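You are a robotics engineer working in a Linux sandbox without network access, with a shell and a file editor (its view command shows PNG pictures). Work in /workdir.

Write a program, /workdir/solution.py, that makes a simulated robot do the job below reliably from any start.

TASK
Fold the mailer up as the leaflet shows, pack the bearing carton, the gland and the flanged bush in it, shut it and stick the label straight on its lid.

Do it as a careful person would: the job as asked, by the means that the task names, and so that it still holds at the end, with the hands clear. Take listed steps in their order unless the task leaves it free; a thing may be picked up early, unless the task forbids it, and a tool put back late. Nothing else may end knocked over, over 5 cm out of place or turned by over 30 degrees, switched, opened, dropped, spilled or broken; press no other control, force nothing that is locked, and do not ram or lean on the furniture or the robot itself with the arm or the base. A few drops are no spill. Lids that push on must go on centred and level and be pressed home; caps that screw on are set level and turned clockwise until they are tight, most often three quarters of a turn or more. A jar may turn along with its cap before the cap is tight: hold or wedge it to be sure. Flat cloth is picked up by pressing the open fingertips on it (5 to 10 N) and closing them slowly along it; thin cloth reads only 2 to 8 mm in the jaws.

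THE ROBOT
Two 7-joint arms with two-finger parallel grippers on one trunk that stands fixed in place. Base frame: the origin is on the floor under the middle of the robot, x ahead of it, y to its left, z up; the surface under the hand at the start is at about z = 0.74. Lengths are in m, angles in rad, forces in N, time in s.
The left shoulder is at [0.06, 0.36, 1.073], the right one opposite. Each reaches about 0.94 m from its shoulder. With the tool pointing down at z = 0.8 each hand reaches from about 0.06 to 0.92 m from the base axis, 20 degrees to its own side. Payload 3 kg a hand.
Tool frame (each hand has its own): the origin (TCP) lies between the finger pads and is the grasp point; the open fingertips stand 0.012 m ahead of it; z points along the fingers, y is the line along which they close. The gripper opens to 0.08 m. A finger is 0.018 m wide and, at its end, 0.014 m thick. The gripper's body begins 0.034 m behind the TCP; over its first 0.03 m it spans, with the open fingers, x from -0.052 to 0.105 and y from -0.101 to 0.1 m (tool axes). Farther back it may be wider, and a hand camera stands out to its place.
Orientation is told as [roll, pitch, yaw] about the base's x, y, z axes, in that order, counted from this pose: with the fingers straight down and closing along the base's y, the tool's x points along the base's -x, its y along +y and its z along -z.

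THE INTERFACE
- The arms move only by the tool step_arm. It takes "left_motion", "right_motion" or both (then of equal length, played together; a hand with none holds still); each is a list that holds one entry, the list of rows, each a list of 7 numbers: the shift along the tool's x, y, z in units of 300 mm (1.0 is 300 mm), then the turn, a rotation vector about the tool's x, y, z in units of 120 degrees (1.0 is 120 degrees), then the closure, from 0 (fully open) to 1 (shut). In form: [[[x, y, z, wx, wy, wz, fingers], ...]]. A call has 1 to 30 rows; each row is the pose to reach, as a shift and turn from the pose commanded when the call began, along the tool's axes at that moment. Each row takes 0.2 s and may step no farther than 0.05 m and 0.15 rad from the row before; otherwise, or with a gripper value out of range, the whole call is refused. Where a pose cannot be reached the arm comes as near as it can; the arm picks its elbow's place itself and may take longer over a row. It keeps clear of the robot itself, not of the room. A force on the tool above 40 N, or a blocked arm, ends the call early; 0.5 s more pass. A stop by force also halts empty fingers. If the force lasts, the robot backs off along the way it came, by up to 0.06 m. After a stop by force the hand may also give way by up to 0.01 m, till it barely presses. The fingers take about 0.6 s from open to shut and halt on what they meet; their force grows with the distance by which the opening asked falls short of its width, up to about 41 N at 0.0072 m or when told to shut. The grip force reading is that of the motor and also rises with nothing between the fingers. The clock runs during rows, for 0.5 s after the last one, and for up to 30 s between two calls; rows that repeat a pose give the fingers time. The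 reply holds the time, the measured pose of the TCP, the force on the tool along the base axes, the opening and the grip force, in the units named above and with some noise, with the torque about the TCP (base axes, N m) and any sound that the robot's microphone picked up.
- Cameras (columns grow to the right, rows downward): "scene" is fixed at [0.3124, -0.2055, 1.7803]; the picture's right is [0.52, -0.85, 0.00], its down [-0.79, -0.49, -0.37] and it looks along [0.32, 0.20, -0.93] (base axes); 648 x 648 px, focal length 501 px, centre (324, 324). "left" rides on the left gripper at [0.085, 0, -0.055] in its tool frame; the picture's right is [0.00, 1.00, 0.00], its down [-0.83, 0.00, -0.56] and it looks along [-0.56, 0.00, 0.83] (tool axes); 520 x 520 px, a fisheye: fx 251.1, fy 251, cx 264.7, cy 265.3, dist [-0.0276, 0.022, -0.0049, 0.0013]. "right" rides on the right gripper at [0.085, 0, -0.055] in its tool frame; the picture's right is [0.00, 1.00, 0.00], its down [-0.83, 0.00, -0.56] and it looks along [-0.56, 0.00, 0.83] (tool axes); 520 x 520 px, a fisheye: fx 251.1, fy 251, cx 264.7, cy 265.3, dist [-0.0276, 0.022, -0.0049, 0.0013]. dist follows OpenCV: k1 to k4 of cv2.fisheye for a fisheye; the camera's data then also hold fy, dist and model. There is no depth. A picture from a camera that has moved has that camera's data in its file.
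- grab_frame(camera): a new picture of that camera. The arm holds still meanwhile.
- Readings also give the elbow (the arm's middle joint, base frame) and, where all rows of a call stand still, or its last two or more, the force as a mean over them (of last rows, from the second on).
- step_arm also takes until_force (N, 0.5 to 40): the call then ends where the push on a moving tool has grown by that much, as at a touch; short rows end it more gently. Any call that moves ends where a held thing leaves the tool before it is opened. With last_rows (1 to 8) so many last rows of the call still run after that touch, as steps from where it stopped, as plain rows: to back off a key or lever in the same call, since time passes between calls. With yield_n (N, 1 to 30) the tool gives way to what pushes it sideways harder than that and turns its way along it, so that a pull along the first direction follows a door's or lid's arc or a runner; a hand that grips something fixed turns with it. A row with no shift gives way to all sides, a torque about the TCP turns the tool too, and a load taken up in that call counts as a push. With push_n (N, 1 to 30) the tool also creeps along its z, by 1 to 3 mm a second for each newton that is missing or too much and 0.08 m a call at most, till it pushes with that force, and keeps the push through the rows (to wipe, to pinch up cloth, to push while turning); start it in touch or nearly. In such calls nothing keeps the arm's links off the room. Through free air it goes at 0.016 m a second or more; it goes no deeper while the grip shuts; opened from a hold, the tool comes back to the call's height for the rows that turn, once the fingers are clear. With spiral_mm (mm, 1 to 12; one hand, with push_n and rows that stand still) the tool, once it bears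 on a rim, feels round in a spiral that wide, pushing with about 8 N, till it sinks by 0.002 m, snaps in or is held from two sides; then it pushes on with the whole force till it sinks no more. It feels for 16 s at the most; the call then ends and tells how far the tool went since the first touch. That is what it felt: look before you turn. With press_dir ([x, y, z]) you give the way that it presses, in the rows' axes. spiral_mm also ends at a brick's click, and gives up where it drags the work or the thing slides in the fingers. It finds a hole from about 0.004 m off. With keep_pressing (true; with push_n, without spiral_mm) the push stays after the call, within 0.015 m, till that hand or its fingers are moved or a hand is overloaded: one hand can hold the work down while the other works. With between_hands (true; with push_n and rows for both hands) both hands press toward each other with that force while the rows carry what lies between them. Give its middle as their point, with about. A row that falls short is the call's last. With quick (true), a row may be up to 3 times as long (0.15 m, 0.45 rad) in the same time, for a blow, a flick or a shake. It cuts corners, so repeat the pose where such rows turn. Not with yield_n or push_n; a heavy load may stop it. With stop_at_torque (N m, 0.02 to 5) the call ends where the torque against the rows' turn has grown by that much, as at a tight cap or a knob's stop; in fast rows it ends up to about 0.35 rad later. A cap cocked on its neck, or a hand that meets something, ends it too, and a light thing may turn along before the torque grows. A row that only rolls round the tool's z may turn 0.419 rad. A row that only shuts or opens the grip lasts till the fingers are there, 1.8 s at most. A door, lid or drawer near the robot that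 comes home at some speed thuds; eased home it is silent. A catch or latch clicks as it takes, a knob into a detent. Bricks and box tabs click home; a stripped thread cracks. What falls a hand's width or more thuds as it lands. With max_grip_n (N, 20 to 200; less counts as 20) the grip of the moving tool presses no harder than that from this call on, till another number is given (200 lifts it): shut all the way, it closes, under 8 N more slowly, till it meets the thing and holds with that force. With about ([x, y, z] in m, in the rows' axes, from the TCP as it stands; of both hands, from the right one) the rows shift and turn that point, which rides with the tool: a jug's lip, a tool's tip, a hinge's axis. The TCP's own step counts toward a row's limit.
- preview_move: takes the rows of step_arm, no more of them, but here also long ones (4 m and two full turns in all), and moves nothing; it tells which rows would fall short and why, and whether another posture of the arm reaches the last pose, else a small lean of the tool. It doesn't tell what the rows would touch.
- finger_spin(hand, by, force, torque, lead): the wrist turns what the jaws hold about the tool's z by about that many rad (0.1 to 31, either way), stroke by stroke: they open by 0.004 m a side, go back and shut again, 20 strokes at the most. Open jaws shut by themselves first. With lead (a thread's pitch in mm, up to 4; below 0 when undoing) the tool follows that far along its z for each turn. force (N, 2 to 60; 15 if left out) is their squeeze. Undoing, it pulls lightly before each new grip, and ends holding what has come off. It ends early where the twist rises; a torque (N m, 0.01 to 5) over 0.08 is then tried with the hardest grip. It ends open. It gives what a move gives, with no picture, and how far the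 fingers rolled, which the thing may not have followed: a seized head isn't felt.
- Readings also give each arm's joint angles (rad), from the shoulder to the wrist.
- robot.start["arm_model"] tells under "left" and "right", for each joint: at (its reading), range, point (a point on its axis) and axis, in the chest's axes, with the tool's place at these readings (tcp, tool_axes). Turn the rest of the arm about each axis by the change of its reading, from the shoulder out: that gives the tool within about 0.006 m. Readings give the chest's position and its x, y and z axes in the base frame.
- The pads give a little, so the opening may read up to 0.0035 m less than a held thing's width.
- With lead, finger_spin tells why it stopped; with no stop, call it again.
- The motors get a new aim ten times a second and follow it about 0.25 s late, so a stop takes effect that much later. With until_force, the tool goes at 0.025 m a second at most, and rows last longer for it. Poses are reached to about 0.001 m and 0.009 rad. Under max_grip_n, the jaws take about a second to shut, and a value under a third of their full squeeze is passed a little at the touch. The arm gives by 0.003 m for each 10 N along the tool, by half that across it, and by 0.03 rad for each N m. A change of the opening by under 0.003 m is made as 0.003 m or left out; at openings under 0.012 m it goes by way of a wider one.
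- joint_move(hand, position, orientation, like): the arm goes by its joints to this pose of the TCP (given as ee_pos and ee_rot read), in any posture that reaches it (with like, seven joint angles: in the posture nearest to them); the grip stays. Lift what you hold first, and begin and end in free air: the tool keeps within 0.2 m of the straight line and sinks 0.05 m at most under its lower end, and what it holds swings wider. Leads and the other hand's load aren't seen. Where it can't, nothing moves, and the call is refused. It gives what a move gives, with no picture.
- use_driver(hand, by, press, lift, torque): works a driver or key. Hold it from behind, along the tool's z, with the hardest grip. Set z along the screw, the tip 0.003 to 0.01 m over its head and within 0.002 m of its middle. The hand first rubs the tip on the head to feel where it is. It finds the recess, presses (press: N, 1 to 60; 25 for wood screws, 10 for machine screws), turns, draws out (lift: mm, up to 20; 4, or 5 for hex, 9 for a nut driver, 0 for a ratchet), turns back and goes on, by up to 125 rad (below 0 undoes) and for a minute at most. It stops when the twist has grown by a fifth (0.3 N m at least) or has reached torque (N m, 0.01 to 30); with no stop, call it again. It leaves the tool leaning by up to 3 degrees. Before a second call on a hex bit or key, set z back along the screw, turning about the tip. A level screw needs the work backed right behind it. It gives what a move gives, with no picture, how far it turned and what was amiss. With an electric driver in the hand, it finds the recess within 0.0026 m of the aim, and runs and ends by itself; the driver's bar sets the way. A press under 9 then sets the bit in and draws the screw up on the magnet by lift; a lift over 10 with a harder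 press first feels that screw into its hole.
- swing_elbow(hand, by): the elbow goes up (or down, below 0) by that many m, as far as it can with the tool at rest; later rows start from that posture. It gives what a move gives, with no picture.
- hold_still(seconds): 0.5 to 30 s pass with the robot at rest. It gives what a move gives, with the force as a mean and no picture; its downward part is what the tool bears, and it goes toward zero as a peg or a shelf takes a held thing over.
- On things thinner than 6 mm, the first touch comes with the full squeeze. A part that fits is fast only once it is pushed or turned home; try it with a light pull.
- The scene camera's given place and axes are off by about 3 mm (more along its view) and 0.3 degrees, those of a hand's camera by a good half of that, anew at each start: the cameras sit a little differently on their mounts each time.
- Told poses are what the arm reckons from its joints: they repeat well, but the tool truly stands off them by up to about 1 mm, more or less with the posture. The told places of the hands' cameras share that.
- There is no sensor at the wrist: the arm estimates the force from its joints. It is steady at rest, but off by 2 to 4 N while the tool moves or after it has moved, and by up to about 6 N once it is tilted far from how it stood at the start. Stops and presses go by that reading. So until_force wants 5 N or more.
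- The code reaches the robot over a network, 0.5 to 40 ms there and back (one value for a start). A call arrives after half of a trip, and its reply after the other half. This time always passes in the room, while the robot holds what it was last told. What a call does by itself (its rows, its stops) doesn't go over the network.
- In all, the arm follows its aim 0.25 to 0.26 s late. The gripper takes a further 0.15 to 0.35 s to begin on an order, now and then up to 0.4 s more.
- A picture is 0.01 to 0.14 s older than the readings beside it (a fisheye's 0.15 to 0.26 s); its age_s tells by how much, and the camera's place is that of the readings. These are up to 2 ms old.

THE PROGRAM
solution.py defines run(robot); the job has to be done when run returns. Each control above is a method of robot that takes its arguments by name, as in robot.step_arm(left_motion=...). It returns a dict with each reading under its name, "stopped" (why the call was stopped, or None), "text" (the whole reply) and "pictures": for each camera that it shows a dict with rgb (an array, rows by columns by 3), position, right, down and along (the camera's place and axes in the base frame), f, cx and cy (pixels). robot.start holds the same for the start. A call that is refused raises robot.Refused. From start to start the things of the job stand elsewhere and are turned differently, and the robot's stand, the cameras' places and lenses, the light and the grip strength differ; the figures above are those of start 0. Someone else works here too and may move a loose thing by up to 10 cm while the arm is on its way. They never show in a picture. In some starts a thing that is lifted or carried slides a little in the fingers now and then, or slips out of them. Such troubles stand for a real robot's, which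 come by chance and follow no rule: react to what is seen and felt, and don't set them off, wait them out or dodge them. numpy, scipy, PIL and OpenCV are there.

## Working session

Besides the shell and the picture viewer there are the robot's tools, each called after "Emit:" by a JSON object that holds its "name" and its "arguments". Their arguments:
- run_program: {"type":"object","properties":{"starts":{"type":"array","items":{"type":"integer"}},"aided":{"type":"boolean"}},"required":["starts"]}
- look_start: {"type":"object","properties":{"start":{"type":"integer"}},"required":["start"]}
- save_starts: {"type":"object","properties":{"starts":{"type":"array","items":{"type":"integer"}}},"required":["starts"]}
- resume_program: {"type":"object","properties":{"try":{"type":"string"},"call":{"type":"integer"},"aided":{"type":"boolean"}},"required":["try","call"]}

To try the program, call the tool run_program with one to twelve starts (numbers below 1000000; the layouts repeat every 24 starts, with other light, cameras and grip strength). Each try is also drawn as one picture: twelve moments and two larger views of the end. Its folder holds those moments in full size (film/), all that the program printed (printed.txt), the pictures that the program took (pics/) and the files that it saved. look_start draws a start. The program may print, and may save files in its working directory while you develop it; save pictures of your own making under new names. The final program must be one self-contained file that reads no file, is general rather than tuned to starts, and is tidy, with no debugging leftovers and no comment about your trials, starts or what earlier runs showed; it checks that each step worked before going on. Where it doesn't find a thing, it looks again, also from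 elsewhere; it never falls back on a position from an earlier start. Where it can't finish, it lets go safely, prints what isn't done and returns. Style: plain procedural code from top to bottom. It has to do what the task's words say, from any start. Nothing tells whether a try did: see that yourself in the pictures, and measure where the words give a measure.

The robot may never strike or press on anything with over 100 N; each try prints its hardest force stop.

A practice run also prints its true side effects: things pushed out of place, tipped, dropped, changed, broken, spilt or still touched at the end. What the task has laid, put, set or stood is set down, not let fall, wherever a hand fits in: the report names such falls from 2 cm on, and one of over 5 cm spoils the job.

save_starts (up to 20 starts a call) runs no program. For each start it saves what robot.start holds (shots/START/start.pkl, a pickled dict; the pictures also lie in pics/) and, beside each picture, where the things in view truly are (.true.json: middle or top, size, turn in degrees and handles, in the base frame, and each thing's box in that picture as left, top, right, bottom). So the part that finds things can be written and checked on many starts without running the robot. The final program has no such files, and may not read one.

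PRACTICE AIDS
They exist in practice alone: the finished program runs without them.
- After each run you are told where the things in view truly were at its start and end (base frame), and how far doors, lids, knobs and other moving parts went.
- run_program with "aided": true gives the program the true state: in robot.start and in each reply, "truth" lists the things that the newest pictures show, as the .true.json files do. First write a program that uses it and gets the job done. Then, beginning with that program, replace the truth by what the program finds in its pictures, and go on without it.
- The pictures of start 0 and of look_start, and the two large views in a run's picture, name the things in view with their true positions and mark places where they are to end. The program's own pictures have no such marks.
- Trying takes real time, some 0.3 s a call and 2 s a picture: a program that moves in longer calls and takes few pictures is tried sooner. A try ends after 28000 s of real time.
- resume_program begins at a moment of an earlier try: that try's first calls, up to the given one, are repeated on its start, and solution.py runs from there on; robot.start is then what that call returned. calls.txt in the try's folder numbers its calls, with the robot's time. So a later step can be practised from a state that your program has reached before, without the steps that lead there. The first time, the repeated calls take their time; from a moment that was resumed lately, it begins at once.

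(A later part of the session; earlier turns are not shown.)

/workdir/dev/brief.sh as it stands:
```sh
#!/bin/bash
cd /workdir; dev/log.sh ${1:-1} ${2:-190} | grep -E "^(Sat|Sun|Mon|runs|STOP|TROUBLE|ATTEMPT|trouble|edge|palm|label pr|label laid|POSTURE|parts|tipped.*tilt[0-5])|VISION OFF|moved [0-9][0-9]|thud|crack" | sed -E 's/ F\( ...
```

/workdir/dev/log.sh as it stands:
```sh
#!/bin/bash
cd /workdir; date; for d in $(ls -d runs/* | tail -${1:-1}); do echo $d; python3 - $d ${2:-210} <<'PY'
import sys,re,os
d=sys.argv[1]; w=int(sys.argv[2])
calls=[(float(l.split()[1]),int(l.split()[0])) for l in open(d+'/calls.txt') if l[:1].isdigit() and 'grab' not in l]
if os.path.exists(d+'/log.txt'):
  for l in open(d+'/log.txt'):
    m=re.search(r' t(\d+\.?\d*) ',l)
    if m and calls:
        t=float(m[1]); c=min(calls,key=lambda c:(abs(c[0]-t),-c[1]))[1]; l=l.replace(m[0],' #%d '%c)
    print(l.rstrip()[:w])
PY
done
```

Emit:
{"name": "run_program", "arguments": {"starts": [60,61,62,63,64,65], "aided": true}}

```text
start 60: the program ran to its end; ended at 582 s after 345 calls; force stops 0; side effects: none; picture: runs/114_start60/film.png
truly, at the start (base frame, m): mailer middle [0.598, -0.088, 0.741], turned 118.0 degrees; bearing carton middle [0.499, 0.232, 0.748], turned -119.0 degrees; mailer inside top [0.595, -0.09, 0.743], turned 118.0 degrees; gland middle [0.769, 0.194, 0.748], turned 0.0 degrees; flanged bush middle [0.595, 0.238, 0.749], turned 178.0 degrees; label middle [0.578, -0.388, 0.815], turned -89.0 degrees; mailer left back ear middle [0.576, -0.238, 0.741], turned to 0.0 degrees (shut 90.0, open 0.0); label feeder middle [0.621, -0.387, 0.777], turned -89.0 degrees; mailer left lid wing middle [0.491, -0.272, 0.741], turned to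 0.0 degrees (shut 90.0, open 0.0); mailer left outer wall middle [0.66, -0.204, 0.741], turned to -0.0 degrees (shut 90.0, open 0.0); mailer left wall top middle [0.677, -0.235, 0.741], turned to 0.0 degrees (shut 90.0, open 0.0); mailer back wall middle [0.518, -0.132, 0.741], turned to -0.0 degrees (shut 90.0, open 0.0); mailer lid middle [0.439, -0.174, 0.741], turned to -0.0 degrees (shut 90.0, open 0.0); mailer left inner wall middle [0.694, -0.266, 0.741], turned to 0.0 degrees (shut 90.0, open 0.0); mailer right inner wall middle [0.502, 0.09, 0.741], turned to 0.0 degrees (shut 90.0, open 0.0); mailer tuck flap middle [0.363, -0.215, 0.741], turned to -0.0 degrees (shut 90.0, open 0.0)
truly, at the end (base frame, m): mailer middle [0.516, 0.092, 0.741], turned -91.0 degrees; label middle [0.611, -0.389, 0.815], turned -95.0 degrees; label feeder middle [0.621, -0.387, 0.777], turned -89.0 degrees; mailer left wall top middle [0.518, 0.187, 0.807], turned to 89.5 degrees (shut 90.0, open 0.0); mailer left outer wall middle [0.518, 0.191, 0.774], turned to 89.6 degrees (shut 90.0, open 0.0); mailer left inner wall middle [0.518, 0.183, 0.775], turned to 89.8 degrees (shut 90.0, open 0.0); mailer left lid wing middle [0.519, 0.178, 0.78], turned to 92.7 degrees (shut 90.0, open 0.0); mailer lid middle [0.517, 0.092, 0.805], turned to 90.7 degrees (shut 90.0, open 0.0); mailer tuck flap middle [0.46, 0.093, 0.774], turned to 88.9 degrees (shut 90.0, open 0.0); mailer front wall middle [0.457, 0.093, 0.774], turned to 89.2 degrees (shut 90.0, open 0.0); mailer back wall middle [0.575, 0.091, 0.774], turned to 91.2 degrees (shut 90.0, open 0.0)
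truly, parts that move: mailer left back ear turns from 90 (shut) to 0 (open) degrees: 0 at the start, 0 to 172 on the way, 89.5 at the end; mailer left lid wing turns from 90 (shut) to 0 (open) degrees: 0 at the start, -1.5 to 172 on the way, 92.7 at the end; mailer left outer wall turns from 90 (shut) to 0 (open) degrees: -0 at the start, -0 to 90.4 on the way, 89.6 at the end; mailer left wall top turns from 90 (shut) to 0 (open) degrees: 0 at the start, 0 to 89.7 on the way, 89.5 at the end; mailer back wall turns from 90 (shut) to 0 (open) degrees: -0 at the start, -0 to 91.2 on the way, 91.2 at the end; mailer lid turns from 90 (shut) to 0 (open) degrees: -0 at the start, -2.1 to 90.7 on the way, 90.7 at the end; mailer left inner wall turns from 90 (shut) to 0 (open) degrees: 0 at the start, 0 to 105.8 on the way, 89.8 at the end; mailer right inner wall turns from 90 (shut) to 0 (open) degrees: 0 at the start, 0 to 105.1 on the way, 90.1 at the end
Stopped, as the label was not found. Not done: sticking the label on.

start 61: the program ran to its end; ended at 615 s after 355 calls; force stops 0; side effects: none; picture: runs/114_start61/film.png
truly, at the start (base frame, m): mailer middle [0.656, -0.03, 0.741], turned 103.0 degrees; bearing carton middle [0.675, 0.232, 0.748], turned -10.0 degrees; mailer inside top [0.652, -0.031, 0.743], turned 103.0 degrees; gland middle [0.362, 0.15, 0.748], turned -108.0 degrees; flanged bush middle [0.527, 0.195, 0.749], turned 92.0 degrees; label middle [0.59, -0.396, 0.815], turned -125.0 degrees; mailer right inner wall middle [0.61, 0.167, 0.741], turned to 0.0 degrees (shut 90.0, open 0.0); mailer right wall top middle [0.618, 0.133, 0.741], turned to 0.0 degrees (shut 90.0, open 0.0); mailer left lid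 wing middle [0.503, -0.179, 0.741], turned to 0.0 degrees (shut 90.0, open 0.0); mailer left back ear middle [0.595, -0.168, 0.741], turned to 0.0 degrees (shut 90.0, open 0.0); mailer right outer wall middle [0.626, 0.098, 0.741], turned to -0.0 degrees (shut 90.0, open 0.0); mailer lid middle [0.479, -0.071, 0.741], turned to -0.0 degrees (shut 90.0, open 0.0); mailer right back ear middle [0.54, 0.068, 0.741], turned to 0.0 degrees (shut 90.0, open 0.0); mailer back wall middle [0.566, -0.051, 0.741], turned to -0.0 degrees (shut 90.0, open 0.0); mailer tuck flap middle [0.395, -0.09, 0.741], turned to -0.0 degrees (shut 90.0, open 0.0); mailer right front ear middle [0.716, 0.108, 0.741], turned to -0.0 degrees (shut 90.0, open 0.0)
truly, at the end (base frame, m): mailer middle [0.483, 0.095, 0.741], turned -90.0 degrees; label middle [0.481, 0.094, 0.806], turned -90.0 degrees; label feeder middle [0.625, -0.421, 0.777], turned -125.0 degrees; mailer left wall top middle [0.483, 0.19, 0.807], turned to 89.1 degrees (shut 90.0, open 0.0); mailer left outer wall middle [0.483, 0.193, 0.774], turned to 89.6 degrees (shut 90.0, open 0.0); mailer left inner wall middle [0.483, 0.186, 0.775], turned to 90.3 degrees (shut 90.0, open 0.0); mailer left lid wing middle [0.484, 0.182, 0.78], turned to 90.4 degrees (shut 90.0, open 0.0); mailer lid middle [0.484, 0.095, 0.804], turned to 91.5 degrees (shut 90.0, open 0.0); mailer back wall middle [0.542, 0.095, 0.774], turned to 90.8 degrees (shut 90.0, open 0.0); mailer front wall middle [0.424, 0.094, 0.774], turned to 89.4 degrees (shut 90.0, open 0.0); mailer tuck flap middle [0.427, 0.094, 0.773], turned to 88.1 degrees (shut 90.0, open 0.0)
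truly, parts that move: mailer right inner wall turns from 90 (shut) to 0 (open) degrees: 0 at the start, 0 to 109.7 on the way, 90.7 at the end; mailer right wall top turns from 90 (shut) to 0 (open) degrees: 0 at the start, 0 to 88.9 on the way, 88.7 at the end; mailer left lid wing turns from 90 (shut) to 0 (open) degrees: 0 at the start, 0 to 172 on the way, 90.4 at the end; mailer left back ear turns from 90 (shut) to 0 (open) degrees: 0 at the start, 0 to 172 on the way, 89.5 at the end; mailer right outer wall turns from 90 (shut) to 0 (open) degrees: -0 at the start, -0 to 90.4 on the way, 89.6 at the end; mailer lid turns from 90 (shut) to 0 (open) degrees: -0 at the start, -2.3 to 91.5 on the way, 91.5 at the end; mailer right back ear turns from 90 (shut) to 0 (open) degrees: 0 at the start, 0 to 172 on the way, 89.5 at the end; mailer back wall turns from 90 (shut) to 0 (open) degrees: -0 at the start, -0.1 to 91.2 on the way, 90.8 at the end
The mailer is folded, packed, shut and labelled.

start 62: the program ran to its end; ended at 637 s after 374 calls; force stops 0; side effects: none; picture: runs/114_start62/film.png
truly, at the start (base frame, m): mailer middle [0.391, -0.04, 0.741], turned -118.0 degrees; bearing carton middle [0.552, 0.185, 0.748], turned -77.0 degrees; mailer inside top [0.395, -0.041, 0.743], turned -118.0 degrees; gland middle [0.311, 0.123, 0.748], turned 106.0 degrees; flanged bush middle [0.355, 0.292, 0.749], turned -26.0 degrees; label middle [0.611, -0.402, 0.815], turned -122.0 degrees; mailer left inner wall middle [0.485, 0.139, 0.741], turned to 0.0 degrees (shut 90.0, open 0.0); mailer left wall top middle [0.469, 0.108, 0.741], turned to 0.0 degrees (shut 90.0, open 0.0); mailer left outer wall middle [0.452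, 0.076, 0.741], turned to -0.0 degrees (shut 90.0, open 0.0); mailer right lid wing middle [0.5, -0.223, 0.741], turned to 0.0 degrees (shut 90.0, open 0.0); mailer left front ear middle [0.368, 0.11, 0.741], turned to -0.0 degrees (shut 90.0, open 0.0); mailer left back ear middle [0.527, 0.026, 0.741], turned to 0.0 degrees (shut 90.0, open 0.0); mailer right back ear middle [0.414, -0.189, 0.741], turned to 0.0 degrees (shut 90.0, open 0.0); mailer lid middle [0.552, -0.124, 0.741], turned to -0.0 degrees (shut 90.0, open 0.0); mailer tuck flap middle [0.628, -0.164, 0.741], turned to -0.0 degrees (shut 90.0, open 0.0); mailer back wall middle [0.472, -0.082, 0.741], turned to -0.0 degrees (shut 90.0, open 0.0)
truly, at the end (base frame, m): mailer middle [0.458, 0.095, 0.741], turned -91.0 degrees; label middle [0.458, 0.094, 0.806], turned -90.0 degrees; label feeder middle [0.647, -0.425, 0.777], turned -122.0 degrees; mailer left wall top middle [0.459, 0.191, 0.807], turned to 89.0 degrees (shut 90.0, open 0.0); mailer left outer wall middle [0.46, 0.194, 0.774], turned to 89.6 degrees (shut 90.0, open 0.0); mailer left inner wall middle [0.459, 0.187, 0.775], turned to 90.4 degrees (shut 90.0, open 0.0); mailer left lid wing middle [0.46, 0.182, 0.78], turned to 91.1 degrees (shut 90.0, open 0.0); mailer lid middle [0.459, 0.095, 0.804], turned to 91.5 degrees (shut 90.0, open 0.0); mailer back wall middle [0.517, 0.095, 0.774], turned to 90.8 degrees (shut 90.0, open 0.0); mailer tuck flap middle [0.402, 0.096, 0.773], turned to 88.1 degrees (shut 90.0, open 0.0); mailer front wall middle [0.399, 0.096, 0.774], turned to 89.4 degrees (shut 90.0, open 0.0)
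truly, parts that move: mailer left inner wall turns from 90 (shut) to 0 (open) degrees: 0 at the start, 0 to 103.9 on the way, 90.4 at the end; mailer left wall top turns from 90 (shut) to 0 (open) degrees: 0 at the start, 0 to 89.2 on the way, 89 at the end; mailer left outer wall turns from 90 (shut) to 0 (open) degrees: -0 at the start, -0 to 90.4 on the way, 89.6 at the end; mailer right lid wing turns from 90 (shut) to 0 (open) degrees: 0 at the start, 0 to 172 on the way, 103.2 at the end; mailer left front ear turns from 90 (shut) to 0 (open) degrees: -0 at the start, -3.2 to 171.6 on the way, 89.5 at the end; mailer left back ear turns from 90 (shut) to 0 (open) degrees: 0 at the start, 0 to 172 on the way, 89.5 at the end; mailer right back ear turns from 90 (shut) to 0 (open) degrees: 0 at the start, 0 to 172 on the way, 89.5 at the end; mailer lid turns from 90 (shut) to 0 (open) degrees: -0 at the start, -2.2 to 91.5 on the way, 91.5 at the end
The mailer is folded, packed, shut and labelled.

start 63: the program ran to its end; ended at 604 s after 348 calls; force stops 0; side effects: none; picture: runs/114_start63/film.png
truly, at the start (base frame, m): mailer middle [0.616, -0.158, 0.741], turned -120.0 degrees; bearing carton middle [0.627, 0.274, 0.748], turned -152.0 degrees; mailer inside top [0.619, -0.16, 0.743], turned -120.0 degrees; gland middle [0.492, 0.073, 0.748], turned -59.0 degrees; flanged bush middle [0.495, 0.246, 0.749], turned -118.0 degrees; label middle [0.556, -0.551, 0.815], turned -108.0 degrees; mailer right front ear middle [0.477, -0.219, 0.741], turned to -0.0 degrees (shut 90.0, open 0.0); mailer right wall top middle [0.533, -0.303, 0.741], turned to 0.0 degrees (shut 90.0, open 0.0); mailer right inner wall middle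 [0.515, -0.334, 0.741], turned to 0.0 degrees (shut 90.0, open 0.0); mailer right outer wall middle [0.551, -0.272, 0.741], turned to -0.0 degrees (shut 90.0, open 0.0); mailer right back ear middle [0.634, -0.308, 0.741], turned to 0.0 degrees (shut 90.0, open 0.0); mailer front wall middle [0.537, -0.113, 0.741], turned to 0.0 degrees (shut 90.0, open 0.0); mailer back wall middle [0.695, -0.204, 0.741], turned to -0.0 degrees (shut 90.0, open 0.0); mailer right lid wing middle [0.718, -0.345, 0.741], turned to 0.0 degrees (shut 90.0, open 0.0); mailer left inner wall middle [0.716, 0.017, 0.741], turned to 0.0 degrees (shut 90.0, open 0.0); mailer left front ear middle [0.598, -0.008, 0.741], turned to -0.0 degrees (shut 90.0, open 0.0)
truly, at the end (base frame, m): mailer middle [0.517, 0.088, 0.741], turned -91.0 degrees; label middle [0.518, 0.086, 0.806], turned -91.0 degrees; label feeder middle [0.597, -0.564, 0.777], turned -108.0 degrees; mailer left wall top middle [0.518, 0.184, 0.807], turned to 89.9 degrees (shut 90.0, open 0.0); mailer left outer wall middle [0.518, 0.187, 0.774], turned to 89.6 degrees (shut 90.0, open 0.0); mailer left inner wall middle [0.518, 0.18, 0.775], turned to 89.5 degrees (shut 90.0, open 0.0); mailer left lid wing middle [0.519, 0.175, 0.78], turned to 90.9 degrees (shut 90.0, open 0.0); mailer lid middle [0.518, 0.088, 0.804], turned to 91.5 degrees (shut 90.0, open 0.0); mailer front wall middle [0.458, 0.089, 0.774], turned to 89.4 degrees (shut 90.0, open 0.0); mailer tuck flap middle [0.461, 0.089, 0.773], turned to 88.1 degrees (shut 90.0, open 0.0); mailer back wall middle [0.576, 0.088, 0.774], turned to 90.8 degrees (shut 90.0, open 0.0)
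truly, parts that move: mailer right front ear turns from 90 (shut) to 0 (open) degrees: -0 at the start, -13.9 to 172 on the way, 89.5 at the end; mailer right wall top turns from 90 (shut) to 0 (open) degrees: 0 at the start, 0 to 89.1 on the way, 89 at the end; mailer right inner wall turns from 90 (shut) to 0 (open) degrees: 0 at the start, 0 to 100.2 on the way, 90.4 at the end; mailer right outer wall turns from 90 (shut) to 0 (open) degrees: -0 at the start, -0 to 90.4 on the way, 89.6 at the end; mailer right back ear turns from 90 (shut) to 0 (open) degrees: 0 at the start, 0 to 172 on the way, 89.5 at the end; mailer front wall turns from 90 (shut) to 0 (open) degrees: 0 at the start, 0 to 141.8 on the way, 89.4 at the end; mailer back wall turns from 90 (shut) to 0 (open) degrees: -0 at the start, -0 to 91.2 on the way, 90.8 at the end; mailer right lid wing turns from 90 (shut) to 0 (open) degrees: 0 at the start, 0 to 172 on the way, 103.2 at the end
Backing off, as a move was stopped: out of reach.
The mailer is folded, packed, shut and labelled.

start 64: the program ran to its end; ended at 622 s after 354 calls; force stops 0; side effects: none; picture: runs/114_start64/film.png
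truly, at the start (base frame, m): mailer middle [0.585, 0.023, 0.741], turned -166.0 degrees; bearing carton middle [0.529, 0.24, 0.748], turned -71.0 degrees; mailer inside top [0.586, 0.019, 0.743], turned -166.0 degrees; gland middle [0.585, 0.338, 0.748], turned 93.0 degrees; flanged bush middle [0.632, 0.193, 0.749], turned -24.0 degrees; label middle [0.664, -0.382, 0.815], turned -69.0 degrees; mailer right lid wing middle [0.521, -0.18, 0.741], turned to 0.0 degrees (shut 90.0, open 0.0); mailer right back ear middle [0.489, -0.094, 0.741], turned to 0.0 degrees (shut 90.0, open 0.0); mailer lid middle [0.629, -0.153, 0.741], turned to -0.0 degrees (shut 90.0, open 0.0); mailer back wall middle [0.607, -0.066, 0.741], turned to -0.0 degrees (shut 90.0, open 0.0); mailer right outer wall middle [0.458, -0.009, 0.741], turned to -0.0 degrees (shut 90.0, open 0.0); mailer right wall top middle [0.423, -0.017, 0.741], turned to 0.0 degrees (shut 90.0, open 0.0); mailer tuck flap middle [0.65, -0.237, 0.741], turned to -0.0 degrees (shut 90.0, open 0.0); mailer right inner wall middle [0.389, -0.026, 0.741], turned to 0.0 degrees (shut 90.0, open 0.0); mailer left front ear middle [0.681, 0.14, 0.741], turned to -0.0 degrees (shut 90.0, open 0.0); mailer front wall middle [0.563, 0.112, 0.741], turned to 0.0 degrees (shut 90.0, open 0.0)
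truly, at the end (base frame, m): mailer middle [0.489, 0.092, 0.741], turned -92.0 degrees; label middle [0.491, 0.091, 0.806], turned -92.0 degrees; mailer left wall top middle [0.492, 0.187, 0.807], turned to 89.0 degrees (shut 90.0, open 0.0); label feeder middle [0.704, -0.366, 0.777], turned -69.0 degrees; mailer left outer wall middle [0.492, 0.191, 0.774], turned to 89.6 degrees (shut 90.0, open 0.0); mailer left inner wall middle [0.492, 0.184, 0.775], turned to 90.3 degrees (shut 90.0, open 0.0); mailer left lid wing middle [0.493, 0.179, 0.78], turned to 90.3 degrees (shut 90.0, open 0.0); mailer lid middle [0.489, 0.092, 0.804], turned to 91.5 degrees (shut 90.0, open 0.0); mailer front wall middle [0.429, 0.094, 0.774], turned to 89.3 degrees (shut 90.0, open 0.0); mailer tuck flap middle [0.432, 0.094, 0.773], turned to 88.1 degrees (shut 90.0, open 0.0); mailer back wall middle [0.547, 0.09, 0.774], turned to 90.8 degrees (shut 90.0, open 0.0)
truly, parts that move: mailer right lid wing turns from 90 (shut) to 0 (open) degrees: 0 at the start, 0 to 172 on the way, 103.2 at the end; mailer right back ear turns from 90 (shut) to 0 (open) degrees: 0 at the start, 0 to 172 on the way, 89.5 at the end; mailer lid turns from 90 (shut) to 0 (open) degrees: -0 at the start, -2.4 to 91.5 on the way, 91.5 at the end; mailer back wall turns from 90 (shut) to 0 (open) degrees: -0 at the start, -0 to 91.2 on the way, 90.8 at the end; mailer right outer wall turns from 90 (shut) to 0 (open) degrees: -0 at the start, -0 to 90.4 on the way, 89.6 at the end; mailer right wall top turns from 90 (shut) to 0 (open) degrees: 0 at the start, 0 to 89 on the way, 88.9 at the end; mailer tuck flap turns from 90 (shut) to 0 (open) degrees: -0 at the start, -0 to 108 on the way,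 88.1 at the end; mailer right inner wall turns from 90 (shut) to 0 (open) degrees: 0 at the start, 0 to 108.4 on the way, 90.5 at the end
Backing off, as a move was stopped: out of reach.
The mailer is folded, packed, shut and labelled.

start 65: the program ran to its end; ended at 558 s after 330 calls; force stops 0; side effects: none; picture: runs/114_start65/film.png
truly, at the start (base frame, m): mailer middle [0.562, 0.043, 0.741], turned 65.0 degrees; bearing carton middle [0.637, 0.348, 0.748], turned -13.0 degrees; mailer inside top [0.558, 0.045, 0.743], turned 65.0 degrees; gland middle [0.537, 0.324, 0.748], turned 132.0 degrees; flanged bush middle [0.425, 0.409, 0.749], turned -149.0 degrees; label middle [0.55, -0.332, 0.815], turned -100.0 degrees; mailer left wall top middle [0.49, -0.108, 0.741], turned to 0.0 degrees (shut 90.0, open 0.0); mailer left outer wall middle [0.506, -0.075, 0.741], turned to -0.0 degrees (shut 90.0, open 0.0); mailer left inner wall middle [0.475, -0.139, 0.741], turned to 0.0 degrees (shut 90.0, open 0.0); mailer left front ear middle [0.591, -0.105, 0.741], turned to -0.0 degrees (shut 90.0, open 0.0); mailer left back ear middle [0.428, -0.028, 0.741], turned to 0.0 degrees (shut 90.0, open 0.0); mailer right lid wing middle [0.445, 0.222, 0.741], turned to 0.0 degrees (shut 90.0, open 0.0); mailer right back ear middle [0.532, 0.191, 0.741], turned to 0.0 degrees (shut 90.0, open 0.0); mailer front wall middle [0.644, 0.004, 0.741], turned to 0.0 degrees (shut 90.0, open 0.0); mailer back wall middle [0.479, 0.083, 0.741], turned to -0.0 degrees (shut 90.0, open 0.0); mailer right inner wall middle [0.648, 0.226, 0.741], turned to 0.0 degrees (shut 90.0, open 0.0)
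truly, at the end (base frame, m): label middle [0.486, 0.11, 0.806], turned -90.0 degrees; label feeder middle [0.592, -0.339, 0.777], turned -100.0 degrees; mailer left wall top middle [0.487, 0.206, 0.807], turned to 89.5 degrees (shut 90.0, open 0.0); mailer left outer wall middle [0.487, 0.209, 0.774], turned to 89.6 degrees (shut 90.0, open 0.0); mailer left inner wall middle [0.487, 0.202, 0.775], turned to 89.8 degrees (shut 90.0, open 0.0); mailer left lid wing middle [0.488, 0.197, 0.78], turned to 92.1 degrees (shut 90.0, open 0.0); mailer lid middle [0.487, 0.111, 0.804], turned to 91.5 degrees (shut 90.0, open 0.0); mailer front wall middle [0.427, 0.111, 0.774], turned to 89.3 degrees (shut 90.0, open 0.0); mailer tuck flap middle [0.43, 0.111, 0.773], turned to 88.1 degrees (shut 90.0, open 0.0); mailer back wall middle [0.545, 0.11, 0.774], turned to 90.8 degrees (shut 90.0, open 0.0); mailer right lid wing middle [0.487, 0.029, 0.781], turned to 103.2 degrees (shut 90.0, open 0.0); mailer right wall top middle [0.486, 0.016, 0.807], turned to 89.1 degrees (shut 90.0, open 0.0)
truly, parts that move: mailer left wall top turns from 90 (shut) to 0 (open) degrees: 0 at the start, 0 to 89.7 on the way, 89.5 at the end; mailer left outer wall turns from 90 (shut) to 0 (open) degrees: -0 at the start, -0 to 90.4 on the way, 89.6 at the end; mailer left inner wall turns from 90 (shut) to 0 (open) degrees: 0 at the start, 0 to 106.3 on the way, 89.8 at the end; mailer left front ear turns from 90 (shut) to 0 (open) degrees: -0 at the start, -2.4 to 167.8 on the way, 89.5 at the end; mailer left back ear turns from 90 (shut) to 0 (open) degrees: 0 at the start, 0 to 172 on the way, 89.5 at the end; mailer right lid wing turns from 90 (shut) to 0 (open) degrees: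 0 at the start, 0 to 172 on the way, 103.2 at the end; mailer right back ear turns from 90 (shut) to 0 (open) degrees: 0 at the start, 0 to 172 on the way, 89.5 at the end; mailer front wall turns from 90 (shut) to 0 (open) degrees: 0 at the start, 0 to 142.5 on the way, 89.3 at the end
The mailer is folded, packed, shut and labelled.
```

```bash
cd /workdir && dev/brief.sh 6
```

```text
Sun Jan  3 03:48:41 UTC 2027
runs/114_start60
edge 0.402 work [  0.52   0.09 -90.  ] from [ 5.99000e-01 -8.80000e-02  1.18482e+02]
palm [89.6 89.7 89.7 tabX 90.9 z 0.6] fw 87.3 bw 88.9 #186
palm [89.6 89.4 90.0 tabX 90.9 z 0.6] fw 88.5 bw 90.0 #216
v31 r #231 fit 309 err(29.9 -26.8 31.5) moved 132.3  VISION OFF
v32 r #231 fit 2 err(0.2 -0.1 -0.1) moved 132.3
TROUBLE the label was not found
trouble #342 L(-336.4 -43.2 241.8) g80.0 R(489.9 171.7 301.7) g80.0 M(1.0 -0.9 -0.1)
parts [('b', -1, -5, 11, 0), ('g', -50, -28, 11, 0), ('f', 49, -26, 12, 0)]
runs/114_start61
edge 0.300 work [  0.48   0.09 -90.  ] from [ 6.55000e-01 -3.10000e-02  1.03102e+02]
palm [89.6 89.3 90.1 tabX 90.9 z 0.6] fw 86.8 bw 88.3 #174
palm [89.6 88.9 90.5 tabX 90.9 z 0.7] fw 88.4 bw 89.4 #204
label laid #328 g44.3 ([1.3, -2.7, 66.0], -0.4, 2, [0.805, 0.808]) 91.1
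label pressed #352 g79.7 ([0.8, -2.3, 66.0], -0.4, 2, [0.804, 0.808]) 91.5
parts [('b', 2, -5, 11, 0), ('g', -49, -25, 11, 0), ('f', 52, -22, 12, 0)]
runs/114_start62
edge 0.252 work [  0.45   0.09 -90.  ] from [ 3.91000e-01 -4.00000e-02 -1.17757e+02]
palm [89.6 89.2 90.2 tabX 90.9 z 0.6] fw 87.4 bw 90.6 #158
palm [89.6 87.8 91.5 tabX 90.8 z 0.8] fw 88.5 bw 90.6 #188
STOP stopped in row 8 (left hand): the held thing left the tool
STOP stopped in row 3 (left hand): the held thing left the tool
label laid #357 g43.8 ([1.1, -0.1, 67.0], 0.7, 2, [0.805, 0.809]) 91.1
label pressed #371 g80.1 ([1.4, -0.4, 66.0], 0.5, 2, [0.804, 0.808]) 91.5
parts [('b', 0, -7, 11, 0), ('g', -50, -31, 11, 0), ('f', 51, -26, 12, 0)]
runs/114_start63
edge 0.400 work [  0.515   0.09  -90.   ] from [   0.615   -0.159 -119.695]
palm [89.6 90.1 89.3 tabX 90.9 z 0.5] fw 87.2 bw 90.0 #159
STOP out of reach ['ar as the arm can: row 15 (row 15: the arm would meet the other arm; short by 0.008 m and 0.017 rad)'] [[1.237, 0.452, -0.644, 2.491, 1.253, 0.398, -2.101], [0.002, 0.576
ATTEMPT raise_side a move was stopped: out of reach
STOP out of reach ['ar as the arm can: row 8 (row 8: the arm would meet the other arm; short by 0.008 m and 0.0 rad)'] [[1.237, 0.452, -0.644, 2.492, 1.251, 0.398, -2.101], [-0.031, 0.49, 0.
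STOP out of reach ['ar as the arm can: row 1 (row 1: the arm would meet the other arm; short by 0.032 m and 0.0 rad)'] [[1.237, 0.452, -0.644, 2.492, 1.251, 0.396, -2.101], [-0.031, 0.49, 0.
STOP out of reach ['ar as the arm can: row 1 (row 1: the arm would meet the other arm; short by 0.032 m and 0.0 rad)'] [[1.237, 0.452, -0.644, 2.492, 1.251, 0.396, -2.101], [-0.031, 0.49, 0.
POSTURE right
STOP out of reach ['ar as the arm can: row 1 (row 1: the arm would meet the other arm; short by 0.033 m and 0.0 rad)'] [[1.237, 0.452, -0.644, 2.492, 1.251, 0.396, -2.101], [-0.031, 0.49, 0.
STOP stopped in row 15 (right hand): the held thing left the tool
palm [89.6 89.1 90.2 tabX 90.8 z 0.7] fw 88.5 bw 90.6 #196
STOP stopped in row 3 (left hand): the held thing left the tool
label laid #326 g44.2 ([3.1, 0.4, 66.0], -0.2, 2, [0.805, 0.808]) 91.1
STOP out of reach ['ar as the arm can: row 6 (row 6: joint 7 at its end (1 is at the shoulder); short by 0.002 m and 0.175 rad)'] [[1.833, 0.548, -2.002, 2.55, 0.623, 0.942, -0.635], [1.67, 
STOP out of reach ['ar as the arm can: row 2 (row 2: joint 7 at its end (1 is at the shoulder); short by 0.001 m and 0.14 rad)'] [[1.833, 0.546, -2.002, 2.548, 0.623, 0.942, -0.634], [1.67, 
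POSTURE right
STOP out of reach ['ar as the arm can: row 2 (row 2: joint 7 at its end (1 is at the shoulder); short by 0.034 m and 0.017 rad)'] [[1.833, 0.546, -2.002, 2.548, 0.625, 0.942, -0.634], [1.726
label pressed #345 g80.0 ([2.3, 0.9, 66.0], -0.5, 2, [0.805, 0.808]) 91.5
parts [('b', 3, -3, 11, 0), ('g', -48, -28, 11, 0), ('f', 52, -24, 12, 0)]
runs/114_start64
edge 0.352 work [  0.48   0.09 -90.  ] from [ 5.85000e-01  2.30000e-02 -1.65996e+02]
STOP out of reach ['ar as the arm can: row 15 (row 15: the arm would meet the other arm; short by 0.009 m and 0.0 rad)'] [[0.272, 0.265, 0.274, 2.684, 0.592, 0.134, -1.62], [-1.679, -0.623, 
ATTEMPT fold_front_ear a move was stopped: out of reach
STOP out of reach ['ar as the arm can: row 14 (row 14: the arm would meet the other arm; short by 0.018 m and 0.0 rad)'] [[0.26, 0.265, 0.283, 2.684, 0.579, 0.134, -1.609], [-1.936, -0.3, 2.
STOP out of reach ['ar as the arm can: row 5 (row 5: the arm would meet the other arm; short by 0.019 m and 0.0 rad)'] [[0.26, 0.265, 0.283, 2.684, 0.579, 0.134, -1.607], [-1.925, -0.298, 2.
POSTURE right
palm [89.6 89.2 90.1 tabX 90.8 z 0.7] fw 86.7 bw 88.9 #164
palm [89.6 89.0 90.3 tabX 90.8 z 0.7] fw 88.4 bw 89.4 #194
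label laid #332 g43.7 ([1.0, 1.8, 66.0], 0.0, 2, [0.805, 0.808]) 91.1
STOP out of reach ['ar as the arm can: row 5 (row 5: joint 7 at its end (1 is at the shoulder); short by 0.001 m and 0.052 rad)'] [[1.096, -0.709, -1.236, 2.531, -0.791, 1.045, 0.426], [1.76
STOP out of reach ['ar as the arm can: row 2 (row 2: joint 7 at its end (1 is at the shoulder); short by 0.001 m and 0.122 rad)'] [[1.096, -0.709, -1.236, 2.531, -0.791, 1.045, 0.426], [1.78
POSTURE right
STOP out of reach ['ar as the arm can: row 1 (row 1: joint 7 at its end (1 is at the shoulder); short by 0.03 m and 0.0 rad)'] [[1.096, -0.709, -1.237, 2.531, -0.791, 1.045, 0.426], [1.799, 
label pressed #351 g79.9 ([1.0, 2.4, 66.0], -0.0, 2, [0.804, 0.808]) 91.5
parts [('b', -1, -7, 11, 0), ('g', -50, -31, 11, 0), ('f', 51, -28, 12, 0)]
runs/114_start65
edge 0.302 work [  0.48   0.11 -90.  ] from [5.6200e-01 4.4000e-02 6.4645e+01]
palm [89.6 89.7 89.7 tabX 90.9 z 0.6] fw 86.3 bw 90.0 #157
palm [89.6 89.2 90.2 tabX 90.9 z 0.6] fw 88.5 bw 90.0 #187
STOP stopped in row 7 (left hand): the held thing left the tool
label laid #313 g43.6 ([0.7, -0.2, 66.0], 0.5, 2, [0.805, 0.808]) 91.2
label pressed #327 g79.9 ([0.9, -0.2, 66.0], 0.4, 2, [0.804, 0.808]) 91.5
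parts [('b', -1, -4, 11, 0), ('g', -51, -31, 11, 0), ('f', 51, -26, 12, 0)]
```

```bash
cd /workdir; ls; ls src dev; cat src/e_label.py
```

```text
__pycache__
bak
dev
pics
runs
shots
solution.py
src
start0
dev:
a.png
b.sh
brief.sh
cam.py
e1.py
e10.py
e11.py
e12.py
e13.py
e14.py
e15.py
e2.py
e3.py
e4.py
e5.py
e6.py
e7.py
e8.py
e9.py
ed.py
final.py
h1.py
k1.py
k2.py
k3.py
k4.py
k5.py
k6.py
k7.py
k8.py
kin.py
layouts.pkl
lib0.py
log.sh
m.png
m2.png
maps.pkl
mk.sh
mkmaps.py
mon.py
montage.py
old_b_fold.py
strip.py
tp.py
v0.py
v1.py
v10.py
v11.py
v12.py
v13.py
v2.py
v3.py
v4.py
v5.py
v6.py
v7.py
v8.py
v9.py
vl.py
w1.py
w2.py

src:
a_motion.py
a_see.py
b_carry.py
c_fold.py
d_lid.py
dbg.py
e_label.py
t1.py
t2.py
t3.py
t4.py
t5.py
t6.py
t7.py
t8.py
t9.py


# ---------------------------------------------------------------- the label

LABEL_LENGTH, LABEL_FLAP = 80.0, 26.7
LID_TOP, LID_MIDDLE = 68.3, 1.7
LABEL_DEPTH = 20.0              # mm of the label in the fingers
LIFTED, TIPPED = 68.0, 114.0    # slopes of the label's near third when it is pinched, and when a fingertip presses the rest down


def label_roll(label):
    """The sideways lean that keeps the right hand from leaning toward its own shoulder."""
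    return np.copysign(20.0, wrap(label[2] + 92 - from_shoulder('right', label)[1]))


def label_pose(frame, roll, edge, slope, gap=0.0, depth=LABEL_DEPTH):
    """The label's near edge (Y, z) lies on the front finger's pad, which has that slope, `depth` mm from its tip."""
    lean = turn(UP, frame[2]) @ turn((1, 0, 0), 90 - slope) @ turn((0, 1, 0), roll)
    return place(frame, (0, *edge)) + lean @ (0, gap / 2, TIP - depth) / 1000, lean @ turn(UP, 0 if roll > 0 else 180) @ DOWN_POSE, gap


def label_edge(far_edge, top, *slopes):
    """Where the label's near edge is when its thirds slope up by these angles from its far edge."""
    return np.array([far_edge - LABEL_FLAP * cos(np.array(slopes)).sum(), top + LABEL_FLAP * sin(np.array(slopes)).sum()])


def take_label(label, hand):
    """The front finger lifts the label's overhanging third. The fingers close round it, slide down it, pinch it and peel the rest off."""
    roll = label_roll(label)

    def lifting(slope, gap=76, depth=15, clear=0):
        return label_pose(label, roll, label_edge(LABEL_LENGTH / 2 - clear, FEEDER_TOP, slope, 0, 0), LIFTED, gap, depth)

    def peeling(*slopes, gap=0, clear=0):
        return (*label_pose(label, roll, label_edge(LABEL_LENGTH / 2 - clear, FEEDER_TOP, *slopes), slopes[0])[:2], gap)
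    travel(hand, raised(lifting(0, clear=14), 30), 170)
    move(hand, lifting(0, depth=24, clear=10), lifting(0, depth=24, clear=3), step=8)
    move(hand, lifting(0), lifting(20), step=4)
    move(hand, lifting(40), lifting(55), lifting(LIFTED), step=5); lb('lifted', label)
    move(hand, *[lifting(LIFTED, gap) for gap in range(72, 7, -4)]); lb('near', label)
    move(hand, raised(peeling(82, 0, 0, gap=8), 3), peeling(82, 0, 0, gap=8), step=2, swing=4); lb('nearer', label)
    grip(hand, 0, 3, max_grip_n=20); lb('pinched', label)
    move(hand, *[peeling(82, *slopes, clear=8) for slopes in ((30, 0), (55, 25), (82, 82))], step=8)
    move(hand, raised(S['aim'][hand], 30))


def lay_label(roll):
    """Lays the label down from its far edge. The rear fingertip presses it on while the front finger leaves its glue."""
    def laying(*slopes, gap=0):
        return label_pose(S['frame'], roll, label_edge(LID_MIDDLE + LABEL_LENGTH / 2, LID_TOP, *slopes), slopes[0], gap)

    def pressing(gap):
        position, rotation, _ = laying(TIPPED, 0, 0)
        return 2 * position - laying(TIPPED, 0, 0, gap=gap)[0] - 0.0055 * UP, rotation, gap
    for _ in range(3):
        travel('right', raised(laying(72, 72, 72), 30), 185)
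        if not has_moved('right'):
            break
    move('right', raised(laying(72, 72, 72), 10), step=10)
    move('right', *[laying(*slopes) for slopes in ((72, 72, 72), (72, 60, 45), (72, 45, 20), (76, 28, 0), (TIPPED, 10, 0))], step=6, swing=5); lb('a_down')
    move('right', pressing(0), pressing(0), step=1.5); lb('b_press')
    move('right', *[pressing(gap) for gap in range(4, 45, 4)]); lb('c_open')
    move('right', raised(pressing(44), 50), step=12); lb('d_off')


def press_label(frame):
    travel('right', tip_pose(frame, (0, 0, LID_TOP + 25), -90), 110)
    for gap, y in product((0, 26), (0, 27, -27)):
        down = [tip_pose(frame, (0, LID_MIDDLE + y, LID_TOP + z), -90, gap=gap) for z in (4, 1, -1, -3, -5, -7, -7, 4)]
        move('right', *down, step=12)


def fetch_label():
    """Peels the label off its feeder with the right hand. Returns where it lay."""
    for _ in range(3):
        label = S['label']
        travel('right', tip_pose((max(0.4, label[0] + 0.03), label[1], 0), (0, 0, FEEDER_TOP + 110), 180, gap=80), 200)
        label = see_label(take_pictures('right'), label, 0.03)
        attempt(take_label, label, 'right')
        pictures = take_pictures('right'); keep(pictures, 'taken'); log('share', share_of(pictures, 'white', label, 0.8 * LABEL_OUTLINE + UP * FEEDER_TOP)); lab('taken', label)
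        if S['aim']['right'][2] == 0 and share_of(pictures, 'white', label, 0.8 * LABEL_OUTLINE + UP * FEEDER_TOP) < 0.25:
            return label
    raise Trouble('the label did not come off its feeder')


def stick_label():
    travel('left', rest_pose('left'), 250)
    lay_label(label_roll(fetch_label())); lab('laid', S['frame'])
    for _ in range(3):
        press_label(S['frame'])
        travel('right', tip_pose(S['frame'], (0, 50, 190), -90, gap=80), 200)
        if not has_moved('right'):
            break
    middle = (*place(S['frame'], (0, LID_MIDDLE, 0))[:2], S['frame'][2])
    pictures = take_pictures('right'); keep(pictures, 'onlid')
    score, label = fit_label(pictures, middle, LID_TOP, (14, 10, 7, 5, 3, 2)); log('on lid %.2f' % score, np.round(local(middle, (*label[:2], TABLE)), 1), round(label[2] - middle[2], 1)); lab('pressed', S['frame'])
    check(score > 0.8 and abs(label[2] - middle[2]) < 8, 'the label does not lie straight on the lid')


# ---------------------------------------------------------------- the job

def stand_clear():
    """Sets down a part that is still held, lets go, and takes the hands away."""
    for hand in HANDS:
        position, rotation = measured(hand)
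        if S['aim'][hand][2] == 0 and opening(hand) > 20:
            adopt(hand)
            play({hand: [(np.array([*position[:2], TABLE + (GRASP_HEIGHT + TIP) / 1000]), rotation, 0)]}, step=5, until_force=8)
        if position[2] < TABLE + 0.19:
            back_off(hand)
    play({hand: route(hand, rest_pose(hand), 270) for hand in HANDS})


def run(robot):
    begin(robot)
    steps = [('finding the things', survey), ('raising the front wall', bring_to_work), ('folding the mailer up', erect),
             ('packing the parts', pack), ('shutting the lid', shut), ('sticking the label on', stick_label)]; steps = resumed(steps)
    try:
        while steps:
            steps[0][1]()
            del steps[0]; stage(steps)
        print('The mailer is folded, packed, shut and labelled.')
    except (Trouble, robot.Refused) as trouble:
        print('Stopped, as %s. Not done: %s.' % (trouble, ', '.join(name for name, _ in steps))); failed(trouble)
    stand_clear()
```

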